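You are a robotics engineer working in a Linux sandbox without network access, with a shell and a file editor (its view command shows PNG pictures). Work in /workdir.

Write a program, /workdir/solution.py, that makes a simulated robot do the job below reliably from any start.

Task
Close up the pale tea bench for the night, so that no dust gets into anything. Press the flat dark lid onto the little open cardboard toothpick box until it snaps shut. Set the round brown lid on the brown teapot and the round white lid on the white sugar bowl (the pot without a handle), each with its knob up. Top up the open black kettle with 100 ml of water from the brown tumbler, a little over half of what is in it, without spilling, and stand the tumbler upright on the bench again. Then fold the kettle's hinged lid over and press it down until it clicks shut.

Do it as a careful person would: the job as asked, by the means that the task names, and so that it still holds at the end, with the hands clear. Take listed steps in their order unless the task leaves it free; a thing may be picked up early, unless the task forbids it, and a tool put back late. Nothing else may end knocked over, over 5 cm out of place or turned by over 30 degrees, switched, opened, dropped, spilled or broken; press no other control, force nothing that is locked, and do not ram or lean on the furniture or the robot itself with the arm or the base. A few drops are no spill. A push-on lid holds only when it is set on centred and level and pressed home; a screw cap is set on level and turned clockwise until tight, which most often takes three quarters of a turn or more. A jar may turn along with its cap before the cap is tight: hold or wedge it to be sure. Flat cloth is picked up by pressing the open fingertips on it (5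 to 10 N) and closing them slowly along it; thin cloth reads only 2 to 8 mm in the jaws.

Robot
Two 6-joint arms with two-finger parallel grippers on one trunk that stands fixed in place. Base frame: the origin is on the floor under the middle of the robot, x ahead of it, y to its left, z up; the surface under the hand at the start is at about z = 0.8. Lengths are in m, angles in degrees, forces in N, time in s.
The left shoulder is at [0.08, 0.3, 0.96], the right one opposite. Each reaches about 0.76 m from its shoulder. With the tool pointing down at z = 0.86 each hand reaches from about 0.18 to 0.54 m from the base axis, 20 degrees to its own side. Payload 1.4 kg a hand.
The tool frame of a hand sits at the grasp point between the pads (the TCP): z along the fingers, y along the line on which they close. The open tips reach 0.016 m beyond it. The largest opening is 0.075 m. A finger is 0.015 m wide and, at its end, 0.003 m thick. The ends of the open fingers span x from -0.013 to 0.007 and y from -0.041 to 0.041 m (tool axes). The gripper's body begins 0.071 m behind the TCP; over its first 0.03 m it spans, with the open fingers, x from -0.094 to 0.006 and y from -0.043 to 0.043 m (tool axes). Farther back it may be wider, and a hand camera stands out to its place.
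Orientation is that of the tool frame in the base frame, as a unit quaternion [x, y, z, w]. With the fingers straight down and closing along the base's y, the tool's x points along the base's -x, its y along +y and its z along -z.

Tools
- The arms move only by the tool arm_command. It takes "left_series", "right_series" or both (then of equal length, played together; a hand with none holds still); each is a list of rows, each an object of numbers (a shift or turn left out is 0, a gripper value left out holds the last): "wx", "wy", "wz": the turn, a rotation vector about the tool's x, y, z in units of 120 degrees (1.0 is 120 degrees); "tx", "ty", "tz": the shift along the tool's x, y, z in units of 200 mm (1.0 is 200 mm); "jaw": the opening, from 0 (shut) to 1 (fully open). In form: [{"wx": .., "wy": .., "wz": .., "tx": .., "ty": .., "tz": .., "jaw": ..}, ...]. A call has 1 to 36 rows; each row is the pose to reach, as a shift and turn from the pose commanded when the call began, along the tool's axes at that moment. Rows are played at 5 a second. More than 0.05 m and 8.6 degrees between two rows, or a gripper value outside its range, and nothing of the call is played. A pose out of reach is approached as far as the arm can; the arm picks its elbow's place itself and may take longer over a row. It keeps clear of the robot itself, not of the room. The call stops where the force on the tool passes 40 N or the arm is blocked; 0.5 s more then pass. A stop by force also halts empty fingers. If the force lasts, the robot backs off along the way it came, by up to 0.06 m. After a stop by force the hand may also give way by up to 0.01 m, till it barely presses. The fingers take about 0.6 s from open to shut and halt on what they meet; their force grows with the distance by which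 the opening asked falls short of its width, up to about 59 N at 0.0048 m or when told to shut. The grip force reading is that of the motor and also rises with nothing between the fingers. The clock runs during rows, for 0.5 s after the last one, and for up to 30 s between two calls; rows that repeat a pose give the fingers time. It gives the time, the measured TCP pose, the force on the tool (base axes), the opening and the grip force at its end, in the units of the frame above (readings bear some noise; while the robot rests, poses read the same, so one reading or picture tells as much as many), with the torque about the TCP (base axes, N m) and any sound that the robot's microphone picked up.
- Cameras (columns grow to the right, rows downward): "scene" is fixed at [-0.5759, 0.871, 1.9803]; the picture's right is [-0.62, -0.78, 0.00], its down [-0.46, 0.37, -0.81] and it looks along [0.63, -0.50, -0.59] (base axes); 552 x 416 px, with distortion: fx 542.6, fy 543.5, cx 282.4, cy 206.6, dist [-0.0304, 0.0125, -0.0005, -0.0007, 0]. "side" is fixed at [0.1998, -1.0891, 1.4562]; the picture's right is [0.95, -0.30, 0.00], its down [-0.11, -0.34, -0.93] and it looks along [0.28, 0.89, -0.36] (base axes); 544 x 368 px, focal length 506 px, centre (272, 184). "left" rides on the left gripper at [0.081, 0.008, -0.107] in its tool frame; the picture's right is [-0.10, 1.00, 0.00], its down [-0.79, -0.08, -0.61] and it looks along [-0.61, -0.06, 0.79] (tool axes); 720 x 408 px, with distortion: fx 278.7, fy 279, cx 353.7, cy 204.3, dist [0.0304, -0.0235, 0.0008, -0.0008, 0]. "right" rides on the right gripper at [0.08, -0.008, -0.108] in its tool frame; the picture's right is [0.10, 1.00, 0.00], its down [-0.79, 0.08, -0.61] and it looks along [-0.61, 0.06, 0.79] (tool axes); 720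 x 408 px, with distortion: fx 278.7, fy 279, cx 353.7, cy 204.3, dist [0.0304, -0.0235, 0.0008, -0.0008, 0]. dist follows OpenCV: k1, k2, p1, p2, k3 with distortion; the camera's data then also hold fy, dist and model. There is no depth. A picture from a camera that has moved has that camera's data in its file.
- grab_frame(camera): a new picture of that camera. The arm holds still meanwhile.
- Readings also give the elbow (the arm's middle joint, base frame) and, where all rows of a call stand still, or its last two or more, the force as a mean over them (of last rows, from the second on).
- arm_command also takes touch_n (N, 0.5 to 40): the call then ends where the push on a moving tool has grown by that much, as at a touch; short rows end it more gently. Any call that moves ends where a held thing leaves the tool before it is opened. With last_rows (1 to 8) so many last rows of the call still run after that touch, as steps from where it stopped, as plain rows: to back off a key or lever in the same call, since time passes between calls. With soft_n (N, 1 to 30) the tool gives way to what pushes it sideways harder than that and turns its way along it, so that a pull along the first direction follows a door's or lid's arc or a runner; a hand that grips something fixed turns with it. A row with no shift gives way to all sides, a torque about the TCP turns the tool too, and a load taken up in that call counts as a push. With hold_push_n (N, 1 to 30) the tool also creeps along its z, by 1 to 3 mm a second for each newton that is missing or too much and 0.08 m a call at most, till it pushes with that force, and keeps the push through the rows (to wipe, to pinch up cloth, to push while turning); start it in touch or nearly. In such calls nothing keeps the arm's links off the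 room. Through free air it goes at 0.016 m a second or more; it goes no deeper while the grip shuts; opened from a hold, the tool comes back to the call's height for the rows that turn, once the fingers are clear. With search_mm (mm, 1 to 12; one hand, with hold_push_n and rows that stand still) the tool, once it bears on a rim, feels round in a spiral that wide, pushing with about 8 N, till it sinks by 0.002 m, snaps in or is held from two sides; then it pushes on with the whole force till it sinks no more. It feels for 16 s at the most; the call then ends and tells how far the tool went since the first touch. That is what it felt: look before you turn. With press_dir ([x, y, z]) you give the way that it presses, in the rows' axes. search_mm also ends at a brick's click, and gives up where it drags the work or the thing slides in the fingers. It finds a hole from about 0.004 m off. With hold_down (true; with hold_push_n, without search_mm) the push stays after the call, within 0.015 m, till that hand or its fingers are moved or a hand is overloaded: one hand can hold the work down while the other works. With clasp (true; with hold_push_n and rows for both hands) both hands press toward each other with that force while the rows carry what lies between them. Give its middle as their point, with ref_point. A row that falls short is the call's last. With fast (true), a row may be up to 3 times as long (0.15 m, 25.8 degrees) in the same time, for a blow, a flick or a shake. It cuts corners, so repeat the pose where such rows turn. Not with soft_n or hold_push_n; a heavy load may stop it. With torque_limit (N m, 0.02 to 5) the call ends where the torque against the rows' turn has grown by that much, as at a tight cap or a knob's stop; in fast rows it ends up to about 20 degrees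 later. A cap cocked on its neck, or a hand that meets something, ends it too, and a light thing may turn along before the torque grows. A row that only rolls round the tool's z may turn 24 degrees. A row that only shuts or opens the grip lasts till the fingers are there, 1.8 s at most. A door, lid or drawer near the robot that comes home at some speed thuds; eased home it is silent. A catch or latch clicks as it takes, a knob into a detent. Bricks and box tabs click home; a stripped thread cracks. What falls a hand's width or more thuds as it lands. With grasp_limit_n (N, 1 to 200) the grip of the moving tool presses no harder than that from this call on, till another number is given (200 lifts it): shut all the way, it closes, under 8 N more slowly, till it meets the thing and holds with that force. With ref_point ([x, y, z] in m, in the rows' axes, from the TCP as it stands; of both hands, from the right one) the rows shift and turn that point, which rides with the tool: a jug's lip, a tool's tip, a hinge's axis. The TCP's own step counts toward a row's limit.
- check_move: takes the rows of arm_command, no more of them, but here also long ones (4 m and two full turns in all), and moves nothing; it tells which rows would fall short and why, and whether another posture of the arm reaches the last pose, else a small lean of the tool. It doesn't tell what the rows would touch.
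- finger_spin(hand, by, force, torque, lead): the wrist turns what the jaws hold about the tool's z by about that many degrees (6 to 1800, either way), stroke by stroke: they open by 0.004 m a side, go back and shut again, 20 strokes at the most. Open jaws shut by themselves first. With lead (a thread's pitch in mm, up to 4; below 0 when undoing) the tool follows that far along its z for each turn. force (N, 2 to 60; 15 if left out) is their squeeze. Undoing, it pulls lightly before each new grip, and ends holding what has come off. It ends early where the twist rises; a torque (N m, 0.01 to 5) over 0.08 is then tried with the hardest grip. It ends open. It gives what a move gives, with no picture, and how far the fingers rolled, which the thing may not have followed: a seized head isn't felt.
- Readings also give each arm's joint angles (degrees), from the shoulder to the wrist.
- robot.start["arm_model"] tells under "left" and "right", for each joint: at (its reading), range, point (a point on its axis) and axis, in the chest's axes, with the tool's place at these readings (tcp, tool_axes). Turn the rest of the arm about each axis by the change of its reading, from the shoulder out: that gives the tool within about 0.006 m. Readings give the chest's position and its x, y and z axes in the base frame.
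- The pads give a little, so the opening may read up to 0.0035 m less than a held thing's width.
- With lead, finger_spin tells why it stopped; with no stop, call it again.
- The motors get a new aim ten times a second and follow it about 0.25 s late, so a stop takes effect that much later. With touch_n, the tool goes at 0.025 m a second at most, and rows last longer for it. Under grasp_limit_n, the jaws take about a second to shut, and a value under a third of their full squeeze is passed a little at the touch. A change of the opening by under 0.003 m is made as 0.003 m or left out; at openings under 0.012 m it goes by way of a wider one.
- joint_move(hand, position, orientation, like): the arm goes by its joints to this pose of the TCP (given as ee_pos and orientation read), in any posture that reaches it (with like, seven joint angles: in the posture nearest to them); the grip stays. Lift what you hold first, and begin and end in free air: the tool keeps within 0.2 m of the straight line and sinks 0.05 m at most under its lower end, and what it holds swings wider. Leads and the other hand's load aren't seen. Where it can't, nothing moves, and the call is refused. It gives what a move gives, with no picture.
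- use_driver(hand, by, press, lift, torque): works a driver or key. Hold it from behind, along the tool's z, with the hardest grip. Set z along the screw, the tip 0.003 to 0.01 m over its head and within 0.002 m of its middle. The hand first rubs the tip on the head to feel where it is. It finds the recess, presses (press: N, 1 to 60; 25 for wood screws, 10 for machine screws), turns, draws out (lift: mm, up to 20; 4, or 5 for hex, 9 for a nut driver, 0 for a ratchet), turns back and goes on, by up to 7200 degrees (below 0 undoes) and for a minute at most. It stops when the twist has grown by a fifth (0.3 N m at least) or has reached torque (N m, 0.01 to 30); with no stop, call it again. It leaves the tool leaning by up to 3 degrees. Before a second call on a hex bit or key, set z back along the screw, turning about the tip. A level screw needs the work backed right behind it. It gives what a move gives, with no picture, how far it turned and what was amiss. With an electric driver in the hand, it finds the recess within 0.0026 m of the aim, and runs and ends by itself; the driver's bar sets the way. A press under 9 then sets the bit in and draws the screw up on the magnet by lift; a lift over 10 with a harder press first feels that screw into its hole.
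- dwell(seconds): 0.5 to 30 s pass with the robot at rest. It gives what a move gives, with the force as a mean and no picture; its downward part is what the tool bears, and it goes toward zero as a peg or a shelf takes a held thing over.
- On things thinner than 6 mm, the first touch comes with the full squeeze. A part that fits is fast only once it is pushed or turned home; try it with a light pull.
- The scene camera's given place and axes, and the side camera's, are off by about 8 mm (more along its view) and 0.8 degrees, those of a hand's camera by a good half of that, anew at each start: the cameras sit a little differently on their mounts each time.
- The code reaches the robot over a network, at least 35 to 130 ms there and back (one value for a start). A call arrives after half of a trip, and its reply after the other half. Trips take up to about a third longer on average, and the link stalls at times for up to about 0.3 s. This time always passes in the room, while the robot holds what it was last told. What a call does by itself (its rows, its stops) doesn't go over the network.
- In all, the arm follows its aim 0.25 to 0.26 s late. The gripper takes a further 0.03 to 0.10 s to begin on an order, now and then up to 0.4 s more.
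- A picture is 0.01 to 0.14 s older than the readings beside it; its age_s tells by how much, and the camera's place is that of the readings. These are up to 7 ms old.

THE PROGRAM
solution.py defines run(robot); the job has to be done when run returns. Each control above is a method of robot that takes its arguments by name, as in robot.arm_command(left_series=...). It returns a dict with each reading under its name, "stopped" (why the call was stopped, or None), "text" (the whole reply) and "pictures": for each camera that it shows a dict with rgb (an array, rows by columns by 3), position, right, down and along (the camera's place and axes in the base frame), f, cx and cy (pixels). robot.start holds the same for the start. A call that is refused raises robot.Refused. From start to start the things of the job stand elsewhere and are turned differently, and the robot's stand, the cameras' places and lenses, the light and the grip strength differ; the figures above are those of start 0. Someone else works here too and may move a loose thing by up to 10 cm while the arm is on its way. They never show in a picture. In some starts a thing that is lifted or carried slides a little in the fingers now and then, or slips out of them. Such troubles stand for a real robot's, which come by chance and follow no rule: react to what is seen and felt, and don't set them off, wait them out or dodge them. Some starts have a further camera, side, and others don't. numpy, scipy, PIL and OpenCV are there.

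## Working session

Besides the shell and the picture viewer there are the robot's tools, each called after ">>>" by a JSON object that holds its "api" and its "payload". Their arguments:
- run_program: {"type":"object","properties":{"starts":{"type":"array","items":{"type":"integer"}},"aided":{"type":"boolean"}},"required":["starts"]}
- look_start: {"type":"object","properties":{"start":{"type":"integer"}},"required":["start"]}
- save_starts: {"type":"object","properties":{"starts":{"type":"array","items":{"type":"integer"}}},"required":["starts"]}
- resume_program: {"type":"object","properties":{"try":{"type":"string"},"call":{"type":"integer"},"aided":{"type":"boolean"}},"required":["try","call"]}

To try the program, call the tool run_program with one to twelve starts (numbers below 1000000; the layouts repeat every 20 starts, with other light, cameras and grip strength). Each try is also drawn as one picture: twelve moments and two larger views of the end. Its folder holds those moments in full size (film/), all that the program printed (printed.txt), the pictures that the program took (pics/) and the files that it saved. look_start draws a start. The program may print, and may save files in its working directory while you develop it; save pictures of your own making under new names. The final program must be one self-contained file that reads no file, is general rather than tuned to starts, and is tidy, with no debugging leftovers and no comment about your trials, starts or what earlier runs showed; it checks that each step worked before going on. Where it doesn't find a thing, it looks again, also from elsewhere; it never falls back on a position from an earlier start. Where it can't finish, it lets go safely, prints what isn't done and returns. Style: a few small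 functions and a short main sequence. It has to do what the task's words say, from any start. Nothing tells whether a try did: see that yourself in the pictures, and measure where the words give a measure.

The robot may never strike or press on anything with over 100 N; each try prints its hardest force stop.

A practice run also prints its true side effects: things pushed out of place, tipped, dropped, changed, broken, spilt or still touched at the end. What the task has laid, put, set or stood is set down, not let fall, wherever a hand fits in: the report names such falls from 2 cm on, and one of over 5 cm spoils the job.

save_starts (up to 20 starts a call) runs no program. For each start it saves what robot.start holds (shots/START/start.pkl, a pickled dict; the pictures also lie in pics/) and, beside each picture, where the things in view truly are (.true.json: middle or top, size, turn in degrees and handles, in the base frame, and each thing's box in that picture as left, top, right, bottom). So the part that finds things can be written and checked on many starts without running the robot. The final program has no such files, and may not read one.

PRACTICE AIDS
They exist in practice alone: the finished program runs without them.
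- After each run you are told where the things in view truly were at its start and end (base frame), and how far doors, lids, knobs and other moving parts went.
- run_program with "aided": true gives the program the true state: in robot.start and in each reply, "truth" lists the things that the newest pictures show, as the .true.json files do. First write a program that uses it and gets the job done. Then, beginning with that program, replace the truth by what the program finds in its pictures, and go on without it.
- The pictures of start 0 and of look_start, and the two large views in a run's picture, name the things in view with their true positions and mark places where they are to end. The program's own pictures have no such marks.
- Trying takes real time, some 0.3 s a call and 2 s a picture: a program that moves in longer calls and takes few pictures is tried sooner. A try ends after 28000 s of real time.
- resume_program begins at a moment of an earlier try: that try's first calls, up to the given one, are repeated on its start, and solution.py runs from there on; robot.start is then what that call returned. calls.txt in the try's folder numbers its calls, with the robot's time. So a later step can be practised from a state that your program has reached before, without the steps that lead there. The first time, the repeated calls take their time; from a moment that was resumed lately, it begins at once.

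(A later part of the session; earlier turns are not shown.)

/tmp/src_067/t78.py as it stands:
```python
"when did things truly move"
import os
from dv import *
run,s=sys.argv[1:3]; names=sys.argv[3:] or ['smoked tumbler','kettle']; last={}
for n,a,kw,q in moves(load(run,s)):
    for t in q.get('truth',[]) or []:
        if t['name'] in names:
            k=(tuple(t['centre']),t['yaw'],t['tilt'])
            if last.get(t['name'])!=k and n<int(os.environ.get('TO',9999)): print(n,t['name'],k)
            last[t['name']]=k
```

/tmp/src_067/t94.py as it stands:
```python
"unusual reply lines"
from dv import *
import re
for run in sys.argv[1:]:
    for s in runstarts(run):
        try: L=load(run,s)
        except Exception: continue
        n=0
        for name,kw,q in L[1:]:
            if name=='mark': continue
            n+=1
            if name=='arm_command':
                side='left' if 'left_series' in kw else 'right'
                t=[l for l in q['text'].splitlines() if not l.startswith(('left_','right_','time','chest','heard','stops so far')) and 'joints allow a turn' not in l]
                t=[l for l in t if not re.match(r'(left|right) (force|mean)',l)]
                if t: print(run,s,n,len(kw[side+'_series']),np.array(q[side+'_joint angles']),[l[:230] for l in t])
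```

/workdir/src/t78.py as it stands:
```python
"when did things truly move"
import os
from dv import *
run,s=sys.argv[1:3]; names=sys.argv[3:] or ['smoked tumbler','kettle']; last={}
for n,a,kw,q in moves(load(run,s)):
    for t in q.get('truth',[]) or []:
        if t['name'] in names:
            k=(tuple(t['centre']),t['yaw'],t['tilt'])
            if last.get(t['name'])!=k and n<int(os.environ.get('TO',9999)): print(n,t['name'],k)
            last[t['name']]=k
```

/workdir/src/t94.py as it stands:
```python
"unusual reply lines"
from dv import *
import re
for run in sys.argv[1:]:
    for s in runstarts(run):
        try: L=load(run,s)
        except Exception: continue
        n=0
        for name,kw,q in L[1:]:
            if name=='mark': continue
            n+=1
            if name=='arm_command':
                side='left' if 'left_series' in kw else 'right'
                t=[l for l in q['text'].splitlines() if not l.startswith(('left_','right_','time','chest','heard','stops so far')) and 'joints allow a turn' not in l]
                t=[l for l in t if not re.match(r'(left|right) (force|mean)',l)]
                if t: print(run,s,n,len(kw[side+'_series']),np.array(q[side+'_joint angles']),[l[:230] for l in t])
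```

>>> {"api": "run_program", "payload": {"starts": [88,93,94,95,96,97,98,99,100,102,103,104], "aided": true}}

```text
start 88: the program ran to its end; ended at 465 s after 265 calls; force stops 0; side effects: none; picture: runs/069_start88/film.png
truly, at the start (base frame, m): empty toothpick box middle [0.366, 0.134, 0.81], turned 55.0 degrees; teapot lid middle [0.439, -0.142, 0.816], turned 4.0 degrees; brown teapot middle [0.417, -0.281, 0.847], turned 162.0 degrees; sugar bowl lid middle [0.376, 0.024, 0.818], turned 70.0 degrees; sugar bowl middle [0.617, -0.053, 0.832], turned 69.0 degrees; smoked tumbler middle [0.48, 0.33, 0.865], turned 90.0 degrees; kettle middle [0.54, 0.137, 0.914], turned -90.0 degrees; tea bench top [0.48, -0.1, 0.8], turned 90.0 degrees; kettle lid middle [0.541, 0.115, 1.072], turned to 82.0 degrees (shut 0.0, open 82.0); toothpick box lid middle [0.33, 0.23, 0.804], turned 90.0 degrees; white guest towel middle [0.374, 0.39, 0.812], its own corners [[0.428, 0.328, 0.803], [0.431, 0.333, 0.809], [0.453, 0.347, 0.807], [0.429, 0.326, 0.819]], 29% lying open; blue teacup middle [0.4, -0.5, 0.836], turned -140.0 degrees; kettle switch middle [0.443, 0.113, 0.838], turned to 0.0 degrees (shut 0.0, open 14.0); kettle base middle [0.54, 0.168, 0.811], turned -90.0 degrees; tea tray middle [0.44, -0.59, 0.825], turned 90.0 degrees; towel warmer switch middle [0.488, 0.59, 0.834], turned to -7.0 degrees (shut -7.0, open 7.0)
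truly, at the end (base frame, m): empty toothpick box middle [0.377, 0.146, 0.81], turned 55.0 degrees; teapot lid middle [0.415, -0.277, 0.904], turned 22.0 degrees; brown teapot middle [0.417, -0.281, 0.847], turned 162.0 degrees; sugar bowl lid middle [0.617, -0.052, 0.876], turned 40.0 degrees; sugar bowl middle [0.617, -0.053, 0.832], turned 69.0 degrees; smoked tumbler middle [0.489, 0.331, 0.865], turned 86.0 degrees; kettle middle [0.54, 0.136, 0.914], turned -90.0 degrees; tea bench top [0.48, -0.1, 0.8], turned 90.0 degrees; kettle lid middle [0.541, 0.164, 1.015], turned to -0.0 degrees (shut 0.0, open 82.0); white guest towel middle [0.374, 0.39, 0.812], its own corners [[0.428, 0.328, 0.803], [0.431, 0.333, 0.809], [0.453, 0.347, 0.807], [0.429, 0.326, 0.819]], 29% lying open; toothpick box lid middle [0.377, 0.146, 0.817], turned 54.0 degrees; blue teacup middle [0.4, -0.5, 0.836], turned -140.0 degrees; kettle switch middle [0.443, 0.112, 0.838], turned to 0.0 degrees (shut 0.0, open 14.0); kettle base middle [0.54, 0.168, 0.811], turned -90.0 degrees; tea tray middle [0.44, -0.59, 0.825], turned 90.0 degrees; teaspoon middle [0.51, -0.6, 0.816], turned 95.0 degrees
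truly, parts that move: kettle lid turns from 0 (shut) to 82 (open) degrees: 82 at the start, -0 to 82 on the way, -0 at the end; kettle switch turns from 0 (shut) to 14 (open) degrees: 0 at the start, 0 to 0 on the way, 0 at the end; towel warmer switch turns from -7 (shut) to 7 (open) degrees: -7 at the start, -7 to -7 on the way, -7 at the end; teapot cupboard left door turns from 0 (shut) to 95 (open) degrees: 0 at the start, 0 to 0 on the way, 0 at the end; dial turns from 0 (shut) to 355 (open) degrees: 0 at the start, 0 to 0 on the way, 0 at the end
Poured 92 ml into the kettle.
The tea bench is closed up.

start 93: the program ran to its end; ended at 740 s after 409 calls; force stops 0; side effects: smoked tumbler tipped; spilled 141 ml or g; spilled 38 ml, which were soaked up; something was spilt; picture: runs/069_start93/film.png
truly, at the start (base frame, m): empty toothpick box middle [0.388, 0.148, 0.81], turned -158.0 degrees; teapot lid middle [0.429, -0.244, 0.816], turned 164.0 degrees; brown teapot middle [0.667, -0.193, 0.847], turned 83.0 degrees; sugar bowl lid middle [0.467, 0.044, 0.818], turned -150.0 degrees; sugar bowl middle [0.58, -0.02, 0.832], turned 90.0 degrees; smoked tumbler middle [0.58, 0.33, 0.865], turned 90.0 degrees; kettle middle [0.64, 0.137, 0.914], turned -90.0 degrees; tea bench top [0.58, -0.1, 0.8], turned 90.0 degrees; kettle lid middle [0.641, 0.115, 1.072], turned to 82.0 degrees (shut 0.0, open 82.0); toothpick box lid middle [0.43, 0.23, 0.804], turned 90.0 degrees; white guest towel middle [0.474, 0.39, 0.812], its own corners [[0.528, 0.328, 0.803], [0.531, 0.333, 0.809], [0.553, 0.347, 0.807], [0.529, 0.326, 0.819]], 29% lying open; blue teacup middle [0.5, -0.5, 0.836], turned -140.0 degrees; kettle switch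 middle [0.543, 0.113, 0.838], turned to 0.0 degrees (shut 0.0, open 14.0); kettle base middle [0.64, 0.168, 0.811], turned -90.0 degrees; tea tray middle [0.54, -0.59, 0.825], turned 90.0 degrees; towel warmer switch middle [0.588, 0.59, 0.834], turned to -7.0 degrees (shut -7.0, open 7.0)
truly, at the end (base frame, m): empty toothpick box middle [0.383, 0.143, 0.81], turned -159.0 degrees; teapot lid middle [0.669, -0.191, 0.903], turned -137.0 degrees; brown teapot middle [0.667, -0.193, 0.847], turned 84.0 degrees; sugar bowl lid middle [0.58, -0.02, 0.876], turned -168.0 degrees; sugar bowl middle [0.581, -0.02, 0.832], turned 90.0 degrees; smoked tumbler middle [0.606, 0.458, 0.831], turned -114.0 degrees; kettle middle [0.639, 0.137, 0.914], turned -90.0 degrees; tea bench top [0.58, -0.1, 0.8], turned 90.0 degrees; kettle lid middle [0.64, 0.165, 1.015], turned to -0.0 degrees (shut 0.0, open 82.0); toothpick box lid middle [0.383, 0.143, 0.817], turned -159.0 degrees; white guest towel middle [0.475, 0.391, 0.811], its own corners [[0.528, 0.329, 0.803], [0.531, 0.334, 0.809], [0.551, 0.35, 0.803], [0.531, 0.33, 0.818]], 29% lying open; blue teacup middle [0.5, -0.5, 0.836], turned -140.0 degrees; kettle switch middle [0.543, 0.112, 0.838], turned to 0.0 degrees (shut 0.0, open 14.0)
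truly, parts that move: kettle lid turns from 0 (shut) to 82 (open) degrees: 82 at the start, -0 to 82 on the way, -0 at the end; kettle switch turns from 0 (shut) to 14 (open) degrees: 0 at the start, 0 to 0 on the way, 0 at the end; towel warmer switch turns from -7 (shut) to 7 (open) degrees: -7 at the start, -7 to -7 on the way, -7 at the end; teapot cupboard left door turns from 0 (shut) to 95 (open) degrees: 0 at the start, 0 to 0 on the way, 0 at the end; dial turns from 0 (shut) to 355 (open) degrees: 0 at the start, 0 to 0 on the way, 0 at the end
Trouble: the sugar lid isn't where it was
Trouble: the left arm was stopped: stopped in row 8 (left hand): the held thing left the tool; the commanded pose is now the measured one
Trouble: can't find the tumbler
Trouble: can't find the tumbler
Trouble: can't find the tumbler
Not done: top up the kettle

start 94: the program ran to its end; ended at 454 s after 252 calls; force stops 0; side effects: none; picture: runs/069_start94/film.png
truly, at the start (base frame, m): empty toothpick box middle [0.444, 0.067, 0.81], turned -107.0 degrees; teapot lid middle [0.386, -0.322, 0.816], turned 145.0 degrees; brown teapot middle [0.577, -0.328, 0.847], turned 67.0 degrees; sugar bowl lid middle [0.356, -0.17, 0.818], turned -55.0 degrees; sugar bowl middle [0.44, -0.054, 0.832], turned -3.0 degrees; smoked tumbler middle [0.53, 0.23, 0.865], turned 90.0 degrees; kettle middle [0.59, 0.037, 0.914], turned -90.0 degrees; kettle lid middle [0.591, 0.015, 1.072], turned to 82.0 degrees (shut 0.0, open 82.0); white guest towel middle [0.424, 0.29, 0.812], its own corners [[0.478, 0.228, 0.803], [0.481, 0.233, 0.809], [0.503, 0.247, 0.807], [0.479, 0.226, 0.819]], 29% lying open; toothpick box lid middle [0.38, 0.13, 0.804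], turned 90.0 degrees; towel warmer switch middle [0.538, 0.49, 0.834], turned to -7.0 degrees (shut -7.0, open 7.0); blue teacup middle [0.45, -0.6, 0.836], turned -140.0 degrees; kettle switch middle [0.493, 0.013, 0.838], turned to 0.0 degrees (shut 0.0, open 14.0); kettle base middle [0.59, 0.068, 0.811], turned -90.0 degrees; towel chest top drawer middle [0.515, 0.56, 0.646], slid to 0.0 (shut 0.0, open 0.37); towel warmer door middle [0.537, 0.639, 0.999], turned to 0.0 degrees (shut 0.0, open 110.0)
truly, at the end (base frame, m): empty toothpick box middle [0.448, 0.056, 0.81], turned -106.0 degrees; teapot lid middle [0.579, -0.326, 0.903], turned -155.0 degrees; brown teapot middle [0.577, -0.328, 0.847], turned 67.0 degrees; sugar bowl lid middle [0.44, -0.054, 0.876], turned -40.0 degrees; sugar bowl middle [0.44, -0.054, 0.832], turned -3.0 degrees; smoked tumbler middle [0.529, 0.226, 0.865], turned 98.0 degrees; kettle middle [0.59, 0.036, 0.914], turned -90.0 degrees; kettle lid middle [0.591, 0.064, 1.015], turned to -0.0 degrees (shut 0.0, open 82.0); white guest towel middle [0.424, 0.29, 0.812], its own corners [[0.478, 0.228, 0.803], [0.481, 0.233, 0.809], [0.503, 0.247, 0.807], [0.479, 0.226, 0.819]], 29% lying open; toothpick box lid middle [0.448, 0.056, 0.817], turned 73.0 degrees; towel warmer switch middle [0.538, 0.49, 0.834], turned to -7.0 degrees (shut -7.0, open 7.0); blue teacup middle [0.45, -0.6, 0.836], turned -140.0 degrees; kettle switch middle [0.493, 0.012, 0.838], turned to 0.0 degrees (shut 0.0, open 14.0); towel warmer door middle [0.537, 0.639, 0.999], turned to 0.0 degrees (shut 0.0, open 110.0)
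truly, parts that move: kettle lid turns from 0 (shut) to 82 (open) degrees: 82 at the start, -0 to 82 on the way, -0 at the end; towel warmer switch turns from -7 (shut) to 7 (open) degrees: -7 at the start, -7 to -7 on the way, -7 at the end; kettle switch turns from 0 (shut) to 14 (open) degrees: 0 at the start, 0 to 0 on the way, 0 at the end; towel chest top drawer slides from 0 (shut) to 370 (open) mm: 0 at the start, 0 to 0 on the way, 0 at the end; towel warmer door turns from 0 (shut) to 110 (open) degrees: 0 at the start, 0 to 0 on the way, 0 at the end; dial turns from 0 (shut) to 355 (open) degrees: 0 at the start, 0 to 0 on the way, 0 at the end; teapot cupboard left door turns from 0 (shut) to 95 (open) degrees: 0 at the start, 0 to 0 on the way, 0 at the end
Poured 95 ml into the kettle.
The tea bench is closed up.

start 95: the program ran to its end; ended at 577 s after 308 calls; force stops 0; side effects: none; picture: runs/069_start95/film.png
truly, at the start (base frame, m): empty toothpick box middle [0.374, 0.082, 0.81], turned 91.0 degrees; teapot lid middle [0.406, -0.327, 0.816], turned -80.0 degrees; brown teapot middle [0.644, -0.24, 0.847], turned 8.0 degrees; sugar bowl lid middle [0.455, -0.03, 0.818], turned 154.0 degrees; sugar bowl middle [0.609, -0.095, 0.832], turned -110.0 degrees; smoked tumbler middle [0.58, 0.28, 0.865], turned 90.0 degrees; kettle middle [0.64, 0.087, 0.914], turned -90.0 degrees; tea bench top [0.58, -0.15, 0.8], turned 90.0 degrees; kettle lid middle [0.641, 0.065, 1.072], turned to 82.0 degrees (shut 0.0, open 82.0); white guest towel middle [0.474, 0.34, 0.812], its own corners [[0.528, 0.278, 0.803], [0.531, 0.283, 0.809], [0.553, 0.297, 0.807], [0.529, 0.276, 0.819]], 29% lying open; toothpick box lid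 middle [0.43, 0.18, 0.804], turned 90.0 degrees; blue teacup middle [0.5, -0.55, 0.836], turned -140.0 degrees; kettle switch middle [0.543, 0.063, 0.838], turned to 0.0 degrees (shut 0.0, open 14.0); towel warmer switch middle [0.588, 0.54, 0.834], turned to -7.0 degrees (shut -7.0, open 7.0); kettle base middle [0.64, 0.118, 0.811], turned -90.0 degrees; tea tray middle [0.54, -0.64, 0.825], turned 90.0 degrees
truly, at the end (base frame, m): empty toothpick box middle [0.37, 0.076, 0.81], turned 92.0 degrees; teapot lid middle [0.649, -0.241, 0.903], turned -20.0 degrees; brown teapot middle [0.644, -0.24, 0.847], turned 8.0 degrees; sugar bowl lid middle [0.61, -0.094, 0.876], turned 117.0 degrees; sugar bowl middle [0.609, -0.095, 0.832], turned -109.0 degrees; smoked tumbler middle [0.583, 0.28, 0.865], turned 90.0 degrees; kettle middle [0.64, 0.087, 0.914], turned -90.0 degrees; tea bench top [0.58, -0.15, 0.8], turned 90.0 degrees; kettle lid middle [0.64, 0.115, 1.015], turned to -0.0 degrees (shut 0.0, open 82.0); white guest towel middle [0.474, 0.34, 0.812], its own corners [[0.528, 0.278, 0.803], [0.531, 0.283, 0.809], [0.553, 0.297, 0.807], [0.529, 0.276, 0.819]], 29% lying open; toothpick box lid middle [0.37, 0.076, 0.817], turned 92.0 degrees; blue teacup middle [0.5, -0.55, 0.836], turned -140.0 degrees; kettle switch middle [0.543, 0.063, 0.838], turned to 0.0 degrees (shut 0.0, open 14.0); towel warmer switch middle [0.588, 0.54, 0.834], turned to -7.0 degrees (shut -7.0, open 7.0)
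truly, parts that move: kettle lid turns from 0 (shut) to 82 (open) degrees: 82 at the start, -0 to 82 on the way, -0 at the end; kettle switch turns from 0 (shut) to 14 (open) degrees: 0 at the start, 0 to 0 on the way, 0 at the end; towel warmer switch turns from -7 (shut) to 7 (open) degrees: -7 at the start, -7 to -7 on the way, -7 at the end; teapot cupboard left door turns from 0 (shut) to 95 (open) degrees: 0 at the start, 0 to 0 on the way, 0 at the end; dial turns from 0 (shut) to 355 (open) degrees: 0 at the start, 0 to 0 on the way, 0 at the end
Trouble: the sugar lid isn't where it was
Trouble: the right arm was stopped: stopped in row 7 (right hand): the held thing left the tool; the commanded pose is now the measured one
Trouble: the right arm was stopped: stopped in row 3 (right hand): the held thing left the tool; the commanded pose is now the measured one
Poured 103 ml into the kettle.
The tea bench is closed up.

start 96: the program ran to its end; ended at 479 s after 285 calls; force stops 0; side effects: none; picture: runs/069_start96/film.png
truly, at the start (base frame, m): empty toothpick box middle [0.441, 0.213, 0.81], turned -89.0 degrees; teapot lid middle [0.34, -0.209, 0.816], turned -66.0 degrees; brown teapot middle [0.544, -0.264, 0.847], turned -22.0 degrees; sugar bowl lid middle [0.412, -0.033, 0.818], turned -118.0 degrees; sugar bowl middle [0.56, -0.1, 0.832], turned 180.0 degrees; smoked tumbler middle [0.53, 0.33, 0.865], turned 90.0 degrees; kettle middle [0.59, 0.137, 0.914], turned -90.0 degrees; tea bench top [0.53, -0.1, 0.8], turned 90.0 degrees; kettle lid middle [0.591, 0.115, 1.072], turned to 82.0 degrees (shut 0.0, open 82.0); toothpick box lid middle [0.38, 0.23, 0.804], turned 90.0 degrees; white guest towel middle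 [0.424, 0.39, 0.812], its own corners [[0.478, 0.328, 0.803], [0.481, 0.333, 0.809], [0.503, 0.347, 0.807], [0.479, 0.326, 0.819]], 29% lying open; blue teacup middle [0.45, -0.5, 0.836], turned -140.0 degrees; kettle switch middle [0.493, 0.113, 0.838], turned to 0.0 degrees (shut 0.0, open 14.0); kettle base middle [0.59, 0.168, 0.811], turned -90.0 degrees; tea tray middle [0.49, -0.59, 0.825], turned 90.0 degrees; teaspoon middle [0.56, -0.6, 0.816], turned 95.0 degrees
truly, at the end (base frame, m): empty toothpick box middle [0.451, 0.226, 0.81], turned -88.0 degrees; teapot lid middle [0.549, -0.264, 0.903], turned -6.0 degrees; brown teapot middle [0.544, -0.264, 0.847], turned -22.0 degrees; sugar bowl lid middle [0.561, -0.1, 0.876], turned -148.0 degrees; sugar bowl middle [0.56, -0.1, 0.832], turned 179.0 degrees; smoked tumbler middle [0.533, 0.329, 0.865], turned 90.0 degrees; kettle middle [0.59, 0.137, 0.914], turned -90.0 degrees; tea bench top [0.53, -0.1, 0.8], turned 90.0 degrees; kettle lid middle [0.59, 0.165, 1.015], turned to -0.0 degrees (shut 0.0, open 82.0); white guest towel middle [0.424, 0.39, 0.812], its own corners [[0.478, 0.328, 0.803], [0.481, 0.333, 0.809], [0.503, 0.347, 0.807], [0.479, 0.326, 0.819]], 29% lying open; toothpick box lid middle [0.451, 0.226, 0.817], turned 92.0 degrees; blue teacup middle [0.45, -0.5, 0.836], turned -140.0 degrees; kettle switch middle [0.493, 0.113, 0.838], turned to 0.0 degrees (shut 0.0, open 14.0); kettle base middle [0.59, 0.168, 0.811], turned -90.0 degrees; tea tray middle [0.49, -0.59, 0.825], turned 90.0 degrees
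truly, parts that move: kettle lid turns from 0 (shut) to 82 (open) degrees: 82 at the start, -0 to 82 on the way, -0 at the end; kettle switch turns from 0 (shut) to 14 (open) degrees: 0 at the start, 0 to 0 on the way, 0 at the end; towel warmer switch turns from -7 (shut) to 7 (open) degrees: -7 at the start, -7 to -7 on the way, -7 at the end; teapot cupboard left door turns from 0 (shut) to 95 (open) degrees: 0 at the start, 0 to 0 on the way, 0 at the end; teapot cupboard right door turns from 0 (shut) to 95 (open) degrees: 0 at the start, 0 to 0 on the way, 0 at the end; dial turns from 0 (shut) to 355 (open) degrees: 0 at the start, 0 to 0 on the way, 0 at the end; towel warmer door turns from 0 (shut) to 110 (open) degrees: 0 at the start, 0 to 0 on the way, 0 at the end
Poured 108 ml into the kettle.
The tea bench is closed up.

start 97: the program ran to its end; ended at 493 s after 252 calls; force stops 0; side effects: none; picture: runs/069_start97/film.png
truly, at the start (base frame, m): empty toothpick box middle [0.44, 0.13, 0.81], turned 91.0 degrees; teapot lid middle [0.455, -0.242, 0.816], turned 64.0 degrees; brown teapot middle [0.635, -0.225, 0.847], turned -157.0 degrees; sugar bowl lid middle [0.446, -0.023, 0.818], turned -161.0 degrees; sugar bowl middle [0.63, -0.02, 0.832], turned 90.0 degrees; smoked tumbler middle [0.63, 0.33, 0.865], turned 90.0 degrees; kettle middle [0.69, 0.137, 0.914], turned -90.0 degrees; tea bench top [0.63, -0.1, 0.8], turned 90.0 degrees; kettle lid middle [0.691, 0.115, 1.072], turned to 82.0 degrees (shut 0.0, open 82.0); toothpick box lid middle [0.48, 0.23, 0.804], turned 90.0 degrees; white guest towel middle [0.524, 0.39, 0.812], its own corners [[0.578, 0.328, 0.803], [0.581, 0.333, 0.809], [0.603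, 0.347, 0.807], [0.579, 0.326, 0.819]], 29% lying open; blue teacup middle [0.55, -0.5, 0.836], turned -140.0 degrees; kettle switch middle [0.593, 0.113, 0.838], turned to 0.0 degrees (shut 0.0, open 14.0); kettle base middle [0.69, 0.168, 0.811], turned -90.0 degrees; tea tray middle [0.59, -0.59, 0.825], turned 90.0 degrees; towel warmer switch middle [0.638, 0.59, 0.834], turned to -7.0 degrees (shut -7.0, open 7.0)
truly, at the end (base frame, m): empty toothpick box middle [0.445, 0.139, 0.81], turned 91.0 degrees; teapot lid middle [0.634, -0.225, 0.903], turned 33.0 degrees; brown teapot middle [0.635, -0.225, 0.847], turned -157.0 degrees; sugar bowl lid middle [0.633, -0.019, 0.876], turned 168.0 degrees; sugar bowl middle [0.632, -0.019, 0.832], turned 90.0 degrees; smoked tumbler middle [0.633, 0.33, 0.865], turned 90.0 degrees; kettle middle [0.69, 0.137, 0.914], turned -90.0 degrees; tea bench top [0.63, -0.1, 0.8], turned 90.0 degrees; kettle lid middle [0.69, 0.165, 1.015], turned to -0.0 degrees (shut 0.0, open 82.0); toothpick box lid middle [0.445, 0.139, 0.817], turned 91.0 degrees; white guest towel middle [0.524, 0.39, 0.812], its own corners [[0.578, 0.328, 0.803], [0.581, 0.333, 0.809], [0.603, 0.347, 0.807], [0.579, 0.326, 0.819]], 29% lying open; blue teacup middle [0.55, -0.5, 0.836], turned -140.0 degrees; kettle switch middle [0.593, 0.113, 0.838], turned to 0.0 degrees (shut 0.0, open 14.0)
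truly, parts that move: kettle lid turns from 0 (shut) to 82 (open) degrees: 82 at the start, -0 to 82 on the way, -0 at the end; kettle switch turns from 0 (shut) to 14 (open) degrees: 0 at the start, 0 to 0 on the way, 0 at the end; towel warmer switch turns from -7 (shut) to 7 (open) degrees: -7 at the start, -7 to -7 on the way, -7 at the end; teapot cupboard left door turns from 0 (shut) to 95 (open) degrees: 0 at the start, 0 to 0 on the way, 0 at the end; dial turns from 0 (shut) to 355 (open) degrees: 0 at the start, 0 to 0 on the way, 0 at the end; teapot cupboard right door turns from 0 (shut) to 95 (open) degrees: 0 at the start, 0 to 0 on the way, 0 at the end
Poured 101 ml into the kettle.
The tea bench is closed up.

start 98: the program ran to its end; ended at 473 s after 276 calls; force stops 0; side effects: none; picture: runs/069_start98/film.png
truly, at the start (base frame, m): empty toothpick box middle [0.492, 0.262, 0.81], turned -83.0 degrees; teapot lid middle [0.4, -0.164, 0.816], turned 79.0 degrees; brown teapot middle [0.636, -0.178, 0.847], turned 49.0 degrees; sugar bowl lid middle [0.491, 0.138, 0.818], turned 83.0 degrees; sugar bowl middle [0.568, 0.0, 0.832], turned -92.0 degrees; smoked tumbler middle [0.58, 0.38, 0.865], turned 90.0 degrees; kettle middle [0.64, 0.187, 0.914], turned -90.0 degrees; tea bench top [0.58, -0.05, 0.8], turned 90.0 degrees; kettle lid middle [0.641, 0.165, 1.072], turned to 82.0 degrees (shut 0.0, open 82.0); toothpick box lid middle [0.43, 0.28, 0.804], turned 90.0 degrees; white guest towel middle [0.474, 0.44, 0.812], its own corners [[0.528, 0.378, 0.803], [0.531, 0.383, 0.809], [0.553, 0.397, 0.807], [0.529, 0.376, 0.819]], 29% lying open; blue teacup middle [0.5, -0.45, 0.836], turned -140.0 degrees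; kettle switch middle [0.543, 0.163, 0.838], turned to 0.0 degrees (shut 0.0, open 14.0); kettle base middle [0.64, 0.218, 0.811], turned -90.0 degrees; tea tray middle [0.54, -0.54, 0.825], turned 90.0 degrees; teaspoon middle [0.61, -0.55, 0.816], turned 95.0 degrees
truly, at the end (base frame, m): empty toothpick box middle [0.497, 0.27, 0.81], turned -83.0 degrees; teapot lid middle [0.64, -0.175, 0.903], turned 123.0 degrees; brown teapot middle [0.636, -0.178, 0.847], turned 49.0 degrees; sugar bowl lid middle [0.566, -0.001, 0.876], turned 50.0 degrees; sugar bowl middle [0.567, -0.001, 0.832], turned -93.0 degrees; smoked tumbler middle [0.583, 0.382, 0.865], turned 90.0 degrees; kettle middle [0.64, 0.187, 0.914], turned -90.0 degrees; tea bench top [0.58, -0.05, 0.8], turned 90.0 degrees; kettle lid middle [0.64, 0.215, 1.015], turned to -0.0 degrees (shut 0.0, open 82.0); toothpick box lid middle [0.497, 0.27, 0.817], turned 97.0 degrees; white guest towel middle [0.474, 0.44, 0.812], its own corners [[0.528, 0.378, 0.803], [0.531, 0.383, 0.809], [0.553, 0.397, 0.807], [0.529, 0.376, 0.819]], 29% lying open; blue teacup middle [0.5, -0.45, 0.836], turned -140.0 degrees; kettle switch middle [0.543, 0.163, 0.838], turned to 0.0 degrees (shut 0.0, open 14.0); tea tray middle [0.54, -0.54, 0.825], turned 90.0 degrees; kettle base middle [0.64, 0.218, 0.811], turned -90.0 degrees
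truly, parts that move: kettle lid turns from 0 (shut) to 82 (open) degrees: 82 at the start, -0 to 82 on the way, -0 at the end; kettle switch turns from 0 (shut) to 14 (open) degrees: 0 at the start, 0 to 0 on the way, 0 at the end; towel warmer switch turns from -7 (shut) to 7 (open) degrees: -7 at the start, -7 to -7 on the way, -7 at the end; teapot cupboard left door turns from 0 (shut) to 95 (open) degrees: 0 at the start, 0 to 0 on the way, 0 at the end; teapot cupboard right door turns from 0 (shut) to 95 (open) degrees: 0 at the start, 0 to 0 on the way, 0 at the end; dial turns from 0 (shut) to 355 (open) degrees: 0 at the start, 0 to 0 on the way, 0 at the end
Trouble: the sugar lid isn't where it was
Poured 98 ml into the kettle.
The tea bench is closed up.

start 99: the program ran to its end; ended at 409 s after 230 calls; force stops 0; side effects: none; picture: runs/069_start99/film.png
truly, at the start (base frame, m): empty toothpick box middle [0.457, 0.183, 0.81], turned 48.0 degrees; teapot lid middle [0.404, -0.069, 0.816], turned -18.0 degrees; brown teapot middle [0.548, -0.228, 0.847], turned -173.0 degrees; sugar bowl lid middle [0.466, 0.042, 0.818], turned -179.0 degrees; sugar bowl middle [0.58, 0.03, 0.832], turned 90.0 degrees; smoked tumbler middle [0.58, 0.38, 0.865], turned 90.0 degrees; kettle middle [0.64, 0.187, 0.914], turned -90.0 degrees; tea bench top [0.58, -0.05, 0.8], turned 90.0 degrees; kettle lid middle [0.641, 0.165, 1.072], turned to 82.0 degrees (shut 0.0, open 82.0); toothpick box lid middle [0.43, 0.28, 0.804], turned 90.0 degrees; white guest towel middle [0.474, 0.44, 0.812], its own corners [[0.528, 0.378, 0.803], [0.531, 0.383, 0.809], [0.553, 0.397, 0.807], [0.529, 0.376, 0.819]], 29% lying open; blue teacup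 middle [0.5, -0.45, 0.836], turned -140.0 degrees; kettle switch middle [0.543, 0.163, 0.838], turned to 0.0 degrees (shut 0.0, open 14.0); kettle base middle [0.64, 0.218, 0.811], turned -90.0 degrees; tea tray middle [0.54, -0.54, 0.825], turned 90.0 degrees; teaspoon middle [0.61, -0.55, 0.816], turned 95.0 degrees
truly, at the end (base frame, m): empty toothpick box middle [0.457, 0.175, 0.81], turned 47.0 degrees; teapot lid middle [0.547, -0.227, 0.903], turned -48.0 degrees; brown teapot middle [0.548, -0.228, 0.847], turned -172.0 degrees; sugar bowl lid middle [0.581, 0.029, 0.876], turned -179.0 degrees; sugar bowl middle [0.58, 0.03, 0.832], turned 90.0 degrees; smoked tumbler middle [0.582, 0.38, 0.865], turned 89.0 degrees; kettle middle [0.64, 0.187, 0.914], turned -90.0 degrees; tea bench top [0.58, -0.05, 0.8], turned 90.0 degrees; kettle lid middle [0.64, 0.215, 1.015], turned to -0.0 degrees (shut 0.0, open 82.0); toothpick box lid middle [0.457, 0.175, 0.817], turned 48.0 degrees; white guest towel middle [0.474, 0.44, 0.812], its own corners [[0.528, 0.378, 0.803], [0.531, 0.383, 0.809], [0.553, 0.397, 0.807], [0.529, 0.376, 0.819]], 29% lying open; blue teacup middle [0.5, -0.45, 0.836], turned -140.0 degrees; kettle switch middle [0.543, 0.163, 0.838], turned to 0.0 degrees (shut 0.0, open 14.0); tea tray middle [0.54, -0.54, 0.825], turned 90.0 degrees; kettle base middle [0.64, 0.218, 0.811], turned -90.0 degrees
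truly, parts that move: kettle lid turns from 0 (shut) to 82 (open) degrees: 82 at the start, -0 to 82 on the way, -0 at the end; kettle switch turns from 0 (shut) to 14 (open) degrees: 0 at the start, 0 to 0 on the way, 0 at the end; towel warmer switch turns from -7 (shut) to 7 (open) degrees: -7 at the start, -7 to -7 on the way, -7 at the end; teapot cupboard left door turns from 0 (shut) to 95 (open) degrees: 0 at the start, 0 to 0 on the way, 0 at the end; dial turns from 0 (shut) to 355 (open) degrees: 0 at the start, 0 to 0 on the way, 0 at the end
Poured 97 ml into the kettle.
The tea bench is closed up.

start 100: the program ran to its end; ended at 425 s after 258 calls; force stops 0; side effects: none; picture: runs/069_start100/film.png
truly, at the start (base frame, m): empty toothpick box middle [0.433, 0.215, 0.81], turned -91.0 degrees; teapot lid middle [0.351, -0.04, 0.816], turned -91.0 degrees; brown teapot middle [0.592, -0.22, 0.847], turned -1.0 degrees; sugar bowl lid middle [0.344, 0.075, 0.818], turned -73.0 degrees; sugar bowl middle [0.651, -0.088, 0.832], turned 97.0 degrees; smoked tumbler middle [0.53, 0.33, 0.865], turned 90.0 degrees; kettle middle [0.59, 0.137, 0.914], turned -90.0 degrees; tea bench top [0.53, -0.1, 0.8], turned 90.0 degrees; kettle lid middle [0.591, 0.115, 1.072], turned to 82.0 degrees (shut 0.0, open 82.0); toothpick box lid middle [0.38, 0.23, 0.804], turned 90.0 degrees; white guest towel middle [0.424, 0.39, 0.812], its own corners [[0.478, 0.328, 0.803], [0.481, 0.333, 0.809], [0.503, 0.347, 0.807], [0.479, 0.326, 0.819]], 29% lying open; blue teacup middle [0.45, -0.5, 0.836], turned -140.0 degrees; kettle switch middle [0.493, 0.113, 0.838], turned to 0.0 degrees (shut 0.0, open 14.0); kettle base middle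 [0.59, 0.168, 0.811], turned -90.0 degrees; tea tray middle [0.49, -0.59, 0.825], turned 90.0 degrees; towel warmer switch middle [0.538, 0.59, 0.834], turned to -7.0 degrees (shut -7.0, open 7.0)
truly, at the end (base frame, m): empty toothpick box middle [0.439, 0.223, 0.81], turned -91.0 degrees; teapot lid middle [0.597, -0.221, 0.903], turned -120.0 degrees; brown teapot middle [0.592, -0.22, 0.847], turned -1.0 degrees; sugar bowl lid middle [0.651, -0.089, 0.876], turned -149.0 degrees; sugar bowl middle [0.651, -0.088, 0.832], turned 97.0 degrees; smoked tumbler middle [0.534, 0.33, 0.865], turned 91.0 degrees; kettle middle [0.59, 0.138, 0.914], turned -89.0 degrees; tea bench top [0.53, -0.1, 0.8], turned 90.0 degrees; kettle lid middle [0.59, 0.166, 1.015], turned to -0.0 degrees (shut 0.0, open 82.0); toothpick box lid middle [0.439, 0.223, 0.817], turned 89.0 degrees; white guest towel middle [0.424, 0.39, 0.812], its own corners [[0.478, 0.328, 0.803], [0.481, 0.333, 0.809], [0.503, 0.347, 0.807], [0.479, 0.326, 0.819]], 29% lying open; blue teacup middle [0.45, -0.5, 0.836], turned -140.0 degrees; kettle switch middle [0.494, 0.112, 0.838], turned to 0.0 degrees (shut 0.0, open 14.0); kettle base middle [0.59, 0.168, 0.811], turned -90.0 degrees; tea tray middle [0.49, -0.59, 0.825], turned 90.0 degrees; towel warmer switch middle [0.538, 0.59, 0.834], turned to -7.0 degrees (shut -7.0, open 7.0)
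truly, parts that move: kettle lid turns from 0 (shut) to 82 (open) degrees: 82 at the start, -0 to 82 on the way, -0 at the end; kettle switch turns from 0 (shut) to 14 (open) degrees: 0 at the start, 0 to 0 on the way, 0 at the end; towel warmer switch turns from -7 (shut) to 7 (open) degrees: -7 at the start, -7 to -7 on the way, -7 at the end; teapot cupboard left door turns from 0 (shut) to 95 (open) degrees: 0 at the start, 0 to 0 on the way, 0 at the end; dial turns from 0 (shut) to 355 (open) degrees: 0 at the start, 0 to 0 on the way, 0 at the end
Poured 104 ml into the kettle.
The tea bench is closed up.

start 102: the program ran to its end; ended at 431 s after 235 calls; force stops 0; side effects: none; picture: runs/069_start102/film.png
truly, at the start (base frame, m): empty toothpick box middle [0.408, 0.073, 0.81], turned 57.0 degrees; teapot lid middle [0.414, -0.223, 0.816], turned -40.0 degrees; brown teapot middle [0.562, -0.295, 0.847], turned 108.0 degrees; sugar bowl lid middle [0.408, -0.049, 0.818], turned 41.0 degrees; sugar bowl middle [0.702, -0.103, 0.832], turned 149.0 degrees; smoked tumbler middle [0.58, 0.28, 0.865], turned 90.0 degrees; kettle middle [0.64, 0.087, 0.914], turned -90.0 degrees; tea bench top [0.58, -0.15, 0.8], turned 90.0 degrees; kettle lid middle [0.641, 0.065, 1.072], turned to 82.0 degrees (shut 0.0, open 82.0); white guest towel middle [0.474, 0.34, 0.812], its own corners [[0.528, 0.278, 0.803], [0.531, 0.283, 0.809], [0.553, 0.297, 0.807], [0.529, 0.276, 0.819]], 29% lying open; toothpick box lid middle [0.43, 0.18, 0.804], turned 90.0 degrees; blue teacup middle [0.5, -0.55, 0.836], turned -140.0 degrees; kettle switch middle [0.543, 0.063, 0.838], turned to 0.0 degrees (shut 0.0, open 14.0); towel warmer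 switch middle [0.588, 0.54, 0.834], turned to -7.0 degrees (shut -7.0, open 7.0); kettle base middle [0.64, 0.118, 0.811], turned -90.0 degrees; tea tray middle [0.54, -0.64, 0.825], turned 90.0 degrees
truly, at the end (base frame, m): empty toothpick box middle [0.417, 0.076, 0.81], turned 57.0 degrees; teapot lid middle [0.563, -0.29, 0.903], turned -25.0 degrees; brown teapot middle [0.562, -0.295, 0.847], turned 108.0 degrees; sugar bowl lid middle [0.703, -0.103, 0.876], turned -20.0 degrees; sugar bowl middle [0.702, -0.103, 0.832], turned 149.0 degrees; smoked tumbler middle [0.584, 0.279, 0.865], turned 90.0 degrees; kettle middle [0.64, 0.086, 0.914], turned -90.0 degrees; tea bench top [0.58, -0.15, 0.8], turned 90.0 degrees; kettle lid middle [0.64, 0.114, 1.015], turned to -0.0 degrees (shut 0.0, open 82.0); white guest towel middle [0.474, 0.34, 0.812], its own corners [[0.528, 0.278, 0.803], [0.531, 0.283, 0.809], [0.553, 0.297, 0.807], [0.529, 0.276, 0.819]], 29% lying open; toothpick box lid middle [0.417, 0.076, 0.817], turned 57.0 degrees; blue teacup middle [0.5, -0.55, 0.836], turned -140.0 degrees; kettle switch middle [0.543, 0.062, 0.838], turned to 0.0 degrees (shut 0.0, open 14.0)
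truly, parts that move: kettle lid turns from 0 (shut) to 82 (open) degrees: 82 at the start, -0 to 82 on the way, -0 at the end; kettle switch turns from 0 (shut) to 14 (open) degrees: 0 at the start, 0 to 0 on the way, 0 at the end; towel warmer switch turns from -7 (shut) to 7 (open) degrees: -7 at the start, -7 to -7 on the way, -7 at the end; teapot cupboard left door turns from 0 (shut) to 95 (open) degrees: 0 at the start, 0 to 0 on the way, 0 at the end; dial turns from 0 (shut) to 355 (open) degrees: 0 at the start, 0 to 0 on the way, 0 at the end; towel warmer door turns from 0 (shut) to 110 (open) degrees: 0 at the start, 0 to 0 on the way, 0 at the end
Poured 95 ml into the kettle.
The tea bench is closed up.

start 103: the program ran to its end; ended at 423 s after 237 calls; force stops 0; side effects: none; picture: runs/069_start103/film.png
truly, at the start (base frame, m): empty toothpick box middle [0.47, -0.017, 0.81], turned -122.0 degrees; teapot lid middle [0.482, -0.357, 0.816], turned -21.0 degrees; brown teapot middle [0.671, -0.33, 0.847], turned 21.0 degrees; sugar bowl lid middle [0.475, -0.146, 0.818], turned -66.0 degrees; sugar bowl middle [0.676, -0.146, 0.832], turned -154.0 degrees; smoked tumbler middle [0.63, 0.23, 0.865], turned 90.0 degrees; kettle middle [0.69, 0.037, 0.914], turned -90.0 degrees; tea bench top [0.63, -0.2, 0.8], turned 90.0 degrees; kettle lid middle [0.691, 0.015, 1.072], turned to 82.0 degrees (shut 0.0, open 82.0); white guest towel middle [0.524, 0.29, 0.812], its own corners [[0.578, 0.228, 0.803], [0.581, 0.233, 0.809], [0.603, 0.247, 0.807], [0.579, 0.226, 0.819]], 29% lying open; toothpick box lid middle [0.48, 0.13, 0.804], turned 90.0 degrees; blue teacup middle [0.55, -0.6, 0.836], turned -140.0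 degrees; kettle switch middle [0.593, 0.013, 0.838], turned to 0.0 degrees (shut 0.0, open 14.0); kettle base middle [0.69, 0.068, 0.811], turned -90.0 degrees; towel chest top drawer middle [0.615, 0.56, 0.646], slid to 0.0 (shut 0.0, open 0.37); towel warmer door middle [0.637, 0.639, 0.999], turned to 0.0 degrees (shut 0.0, open 110.0)
truly, at the end (base frame, m): empty toothpick box middle [0.471, -0.026, 0.81], turned -123.0 degrees; teapot lid middle [0.677, -0.329, 0.903], turned -50.0 degrees; brown teapot middle [0.672, -0.33, 0.847], turned 21.0 degrees; sugar bowl lid middle [0.676, -0.145, 0.876], turned -36.0 degrees; sugar bowl middle [0.676, -0.146, 0.832], turned -154.0 degrees; smoked tumbler middle [0.63, 0.228, 0.865], turned 84.0 degrees; kettle middle [0.689, 0.037, 0.914], turned -90.0 degrees; tea bench top [0.63, -0.2, 0.8], turned 90.0 degrees; kettle lid middle [0.69, 0.065, 1.015], turned to -0.0 degrees (shut 0.0, open 82.0); white guest towel middle [0.524, 0.29, 0.812], its own corners [[0.578, 0.228, 0.803], [0.581, 0.233, 0.809], [0.603, 0.247, 0.807], [0.579, 0.226, 0.819]], 29% lying open; toothpick box lid middle [0.471, -0.026, 0.817], turned 58.0 degrees
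truly, parts that move: kettle lid turns from 0 (shut) to 82 (open) degrees: 82 at the start, -0 to 82 on the way, -0 at the end; kettle switch turns from 0 (shut) to 14 (open) degrees: 0 at the start, 0 to 0 on the way, 0 at the end; towel chest top drawer slides from 0 (shut) to 370 (open) mm: 0 at the start, 0 to 0 on the way, 0 at the end; towel warmer door turns from 0 (shut) to 110 (open) degrees: 0 at the start, 0 to 0 on the way, 0 at the end; towel warmer switch turns from -7 (shut) to 7 (open) degrees: -7 at the start, -7 to -7 on the way, -7 at the end; teapot cupboard left door turns from 0 (shut) to 95 (open) degrees: 0 at the start, 0 to 0 on the way, 0 at the end; dial turns from 0 (shut) to 355 (open) degrees: 0 at the start, 0 to 0 on the way, 0 at the end
Poured 94 ml into the kettle.
The tea bench is closed up.

start 104: the program ran to its end; ended at 537 s after 335 calls; force stops 0; side effects: none; picture: runs/069_start104/film.png
truly, at the start (base frame, m): empty toothpick box middle [0.449, 0.226, 0.81], turned -134.0 degrees; teapot lid middle [0.353, -0.185, 0.816], turned 88.0 degrees; brown teapot middle [0.526, -0.181, 0.847], turned 11.0 degrees; sugar bowl lid middle [0.39, -0.014, 0.818], turned -153.0 degrees; sugar bowl middle [0.53, 0.03, 0.832], turned 90.0 degrees; smoked tumbler middle [0.53, 0.38, 0.865], turned 90.0 degrees; kettle middle [0.59, 0.187, 0.914], turned -90.0 degrees; tea bench top [0.53, -0.05, 0.8], turned 90.0 degrees; kettle lid middle [0.591, 0.165, 1.072], turned to 82.0 degrees (shut 0.0, open 82.0); toothpick box lid middle [0.38, 0.28, 0.804], turned 90.0 degrees; white guest towel middle [0.424, 0.44, 0.812], its own corners [[0.478, 0.378, 0.803], [0.481, 0.383, 0.809], [0.503, 0.397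, 0.807], [0.479, 0.376, 0.819]], 29% lying open; blue teacup middle [0.45, -0.45, 0.836], turned -140.0 degrees; kettle switch middle [0.493, 0.163, 0.838], turned to 0.0 degrees (shut 0.0, open 14.0); kettle base middle [0.59, 0.218, 0.811], turned -90.0 degrees; tea tray middle [0.49, -0.54, 0.825], turned 90.0 degrees; teaspoon middle [0.56, -0.55, 0.816], turned 95.0 degrees
truly, at the end (base frame, m): empty toothpick box middle [0.449, 0.21, 0.81], turned -134.0 degrees; teapot lid middle [0.531, -0.178, 0.903], turned 150.0 degrees; brown teapot middle [0.526, -0.181, 0.847], turned 11.0 degrees; sugar bowl lid middle [0.53, 0.028, 0.876], turned -136.0 degrees; sugar bowl middle [0.53, 0.03, 0.832], turned 89.0 degrees; smoked tumbler middle [0.532, 0.378, 0.865], turned 87.0 degrees; kettle middle [0.589, 0.187, 0.914], turned -90.0 degrees; tea bench top [0.53, -0.05, 0.8], turned 90.0 degrees; kettle lid middle [0.59, 0.215, 1.015], turned to -0.0 degrees (shut 0.0, open 82.0); toothpick box lid middle [0.449, 0.21, 0.817], turned 46.0 degrees; white guest towel middle [0.424, 0.44, 0.812], its own corners [[0.478, 0.378, 0.803], [0.481, 0.383, 0.809], [0.503, 0.397, 0.807], [0.479, 0.376, 0.819]], 29% lying open; blue teacup middle [0.45, -0.45, 0.836], turned -140.0 degrees; kettle switch middle [0.493, 0.163, 0.838], turned to 0.0 degrees (shut 0.0, open 14.0); tea tray middle [0.49, -0.54, 0.825], turned 90.0 degrees; kettle base middle [0.59, 0.218, 0.811], turned -90.0 degrees; white teacup middle [0.44, -0.64, 0.836], turned -120.0 degrees
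truly, parts that move: kettle lid turns from 0 (shut) to 82 (open) degrees: 82 at the start, -0 to 82 on the way, -0 at the end; kettle switch turns from 0 (shut) to 14 (open) degrees: 0 at the start, 0 to 0 on the way, 0 at the end; towel warmer switch turns from -7 (shut) to 7 (open) degrees: -7 at the start, -7 to -7 on the way, -7 at the end; dial turns from 0 (shut) to 355 (open) degrees: 0 at the start, 0 to 0 on the way, 0 at the end
Trouble: the tumbler has slid in the fingers
Poured 111 ml into the kettle.
The tea bench is closed up.
```

```bash
cd /workdir/src; export OMP_NUM_THREADS=1; grep -v "survey$\|let_go\|check_rim \[0. 0. 0.\]" ../runs/069_start93/notes.txt | tail -12;  python3 t94.py 69 | cut -c1-200; python3 t78.py 69 93 "smoked tumbler" | head -20; for a in "65 69" "65 62" "37 24" "37 27"; do echo $a; python3 t78.py $a "smoked tumbler" | head -12; done
```

```text
151 t287 p29 confirm sugar bowl True [581.9 -20.3]
153 t288 p30 check_hold True [-0.3  0.8  0.1 -0.2  0.3  0.1]
163 t298 p30 lower -1.1 [ 3.3  2.1 -1.   0.4 -0.6  0.1] [4.1 2.7 5.2]
179 t326 p34 measure_water 181.6
184 t338 p35 confirm tumbler True [580.7 329.6]
187 t340 p36 confirm tumbler True [580.7 328.8]
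191 t347 p36 close_on left tumbler w65.1 lean70 [ 0.6 -0.4  0.1  0.1 -0.3 -0. ]
261 t467 p55 survey TROUBLE can't find the tumbler
323 t574 p73 survey TROUBLE can't find the tumbler
385 t681 p91 survey TROUBLE can't find the tumbler
402 t717 p94 close_on left kettle w23.1 lean89 [ 1.  -0.4  1.1 -0.1 -0.2  0. ]
405 t731 p94 press True heard: snapheard: click
69 93 196 16 [  7.7  11.6   0.  109.2 -12.6 128.4  17.1] ['stopped in row 8 (left hand): the held thing left the tool; the commanded pose is now the measured one']
69 95 144 17 [33.4 38.4  0.  68.9 33.9 87.9 -0.4] ['stopped in row 7 (right hand): the held thing left the tool; the commanded pose is now the measured one']
69 95 169 3 [39.8 40.3  0.  82.2 19.8 96.   9.1] ['stopped in row 3 (right hand): the held thing left the tool; the commanded pose is now the measured one']
1 smoked tumbler ((0.58, 0.33, 0.865), 90.0, 0)
192 smoked tumbler ((0.581, 0.33, 0.868), 90.0, 0)
193 smoked tumbler ((0.574, 0.329, 0.866), 86.0, 3)
196 smoked tumbler ((0.617, 0.473, 0.831), 47.0, 88)
197 smoked tumbler ((0.594, 0.442, 0.831), -123.0, 88)
198 smoked tumbler ((0.606, 0.458, 0.831), -114.0, 88)
65 69
1 smoked tumbler ((0.58, 0.23, 0.865), 90.0, 0)
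229 smoked tumbler ((0.583, 0.229, 0.872), 90.0, 1)
230 smoked tumbler ((0.578, 0.23, 0.893), 90.0, 0)
233 smoked tumbler ((0.562, 0.334, 0.835), 122.0, 85)
234 smoked tumbler ((0.582, 0.337, 0.831), -176.0, 88)
65 62
1 smoked tumbler ((0.58, 0.28, 0.865), 90.0, 0)
309 smoked tumbler ((0.581, 0.28, 0.87), 90.0, 0)
310 smoked tumbler ((0.578, 0.281, 0.892), 90.0, 0)
313 smoked tumbler ((0.58, 0.265, 0.865), 89.0, 0)
356 smoked tumbler ((0.58, 0.266, 0.865), 89.0, 0)
357 smoked tumbler ((0.582, 0.267, 0.871), 89.0, 1)
358 smoked tumbler ((0.577, 0.266, 0.894), 89.0, 0)
361 smoked tumbler ((0.569, 0.267, 1.08), 89.0, 1)
363 smoked tumbler ((0.671, 0.203, 1.065), 9.0, 38)
364 smoked tumbler ((0.683, 0.194, 1.061), -1.0, 41)
365 smoked tumbler ((0.665, 0.177, 1.055), -5.0, 48)
367 smoked tumbler ((0.664, 0.167, 1.063), -19.0, 68)
37 24
1 smoked tumbler ((0.53, 0.38, 0.865), 90.0, 0)
188 smoked tumbler ((0.531, 0.38, 0.865), 90.0, 1)
189 smoked tumbler ((0.532, 0.381, 0.872), 90.0, 1)
190 smoked tumbler ((0.528, 0.38, 0.893), 90.0, 1)
193 smoked tumbler ((0.504, 0.476, 0.841), -141.0, 78)
194 smoked tumbler ((0.556, 0.535, 0.831), 51.0, 88)
37 27
1 smoked tumbler ((0.53, 0.28, 0.865), 90.0, 0)
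169 smoked tumbler ((0.533, 0.284, 0.872), 91.0, 0)
170 smoked tumbler ((0.526, 0.283, 0.892), 91.0, 0)
173 smoked tumbler ((0.515, 0.282, 1.077), 90.0, 0)
175 smoked tumbler ((0.619, 0.205, 1.063), 9.0, 37)
176 smoked tumbler ((0.632, 0.194, 1.058), -2.0, 41)
177 smoked tumbler ((0.613, 0.181, 1.058), -4.0, 47)
179 smoked tumbler ((0.611, 0.17, 1.061), -19.0, 67)
181 smoked tumbler ((0.608, 0.166, 1.067), -21.0, 70)
183 smoked tumbler ((0.606, 0.165, 1.066), -21.0, 71)
184 smoked tumbler ((0.604, 0.162, 1.065), -23.0, 73)
185 smoked tumbler ((0.604, 0.162, 1.066), -23.0, 73)
```

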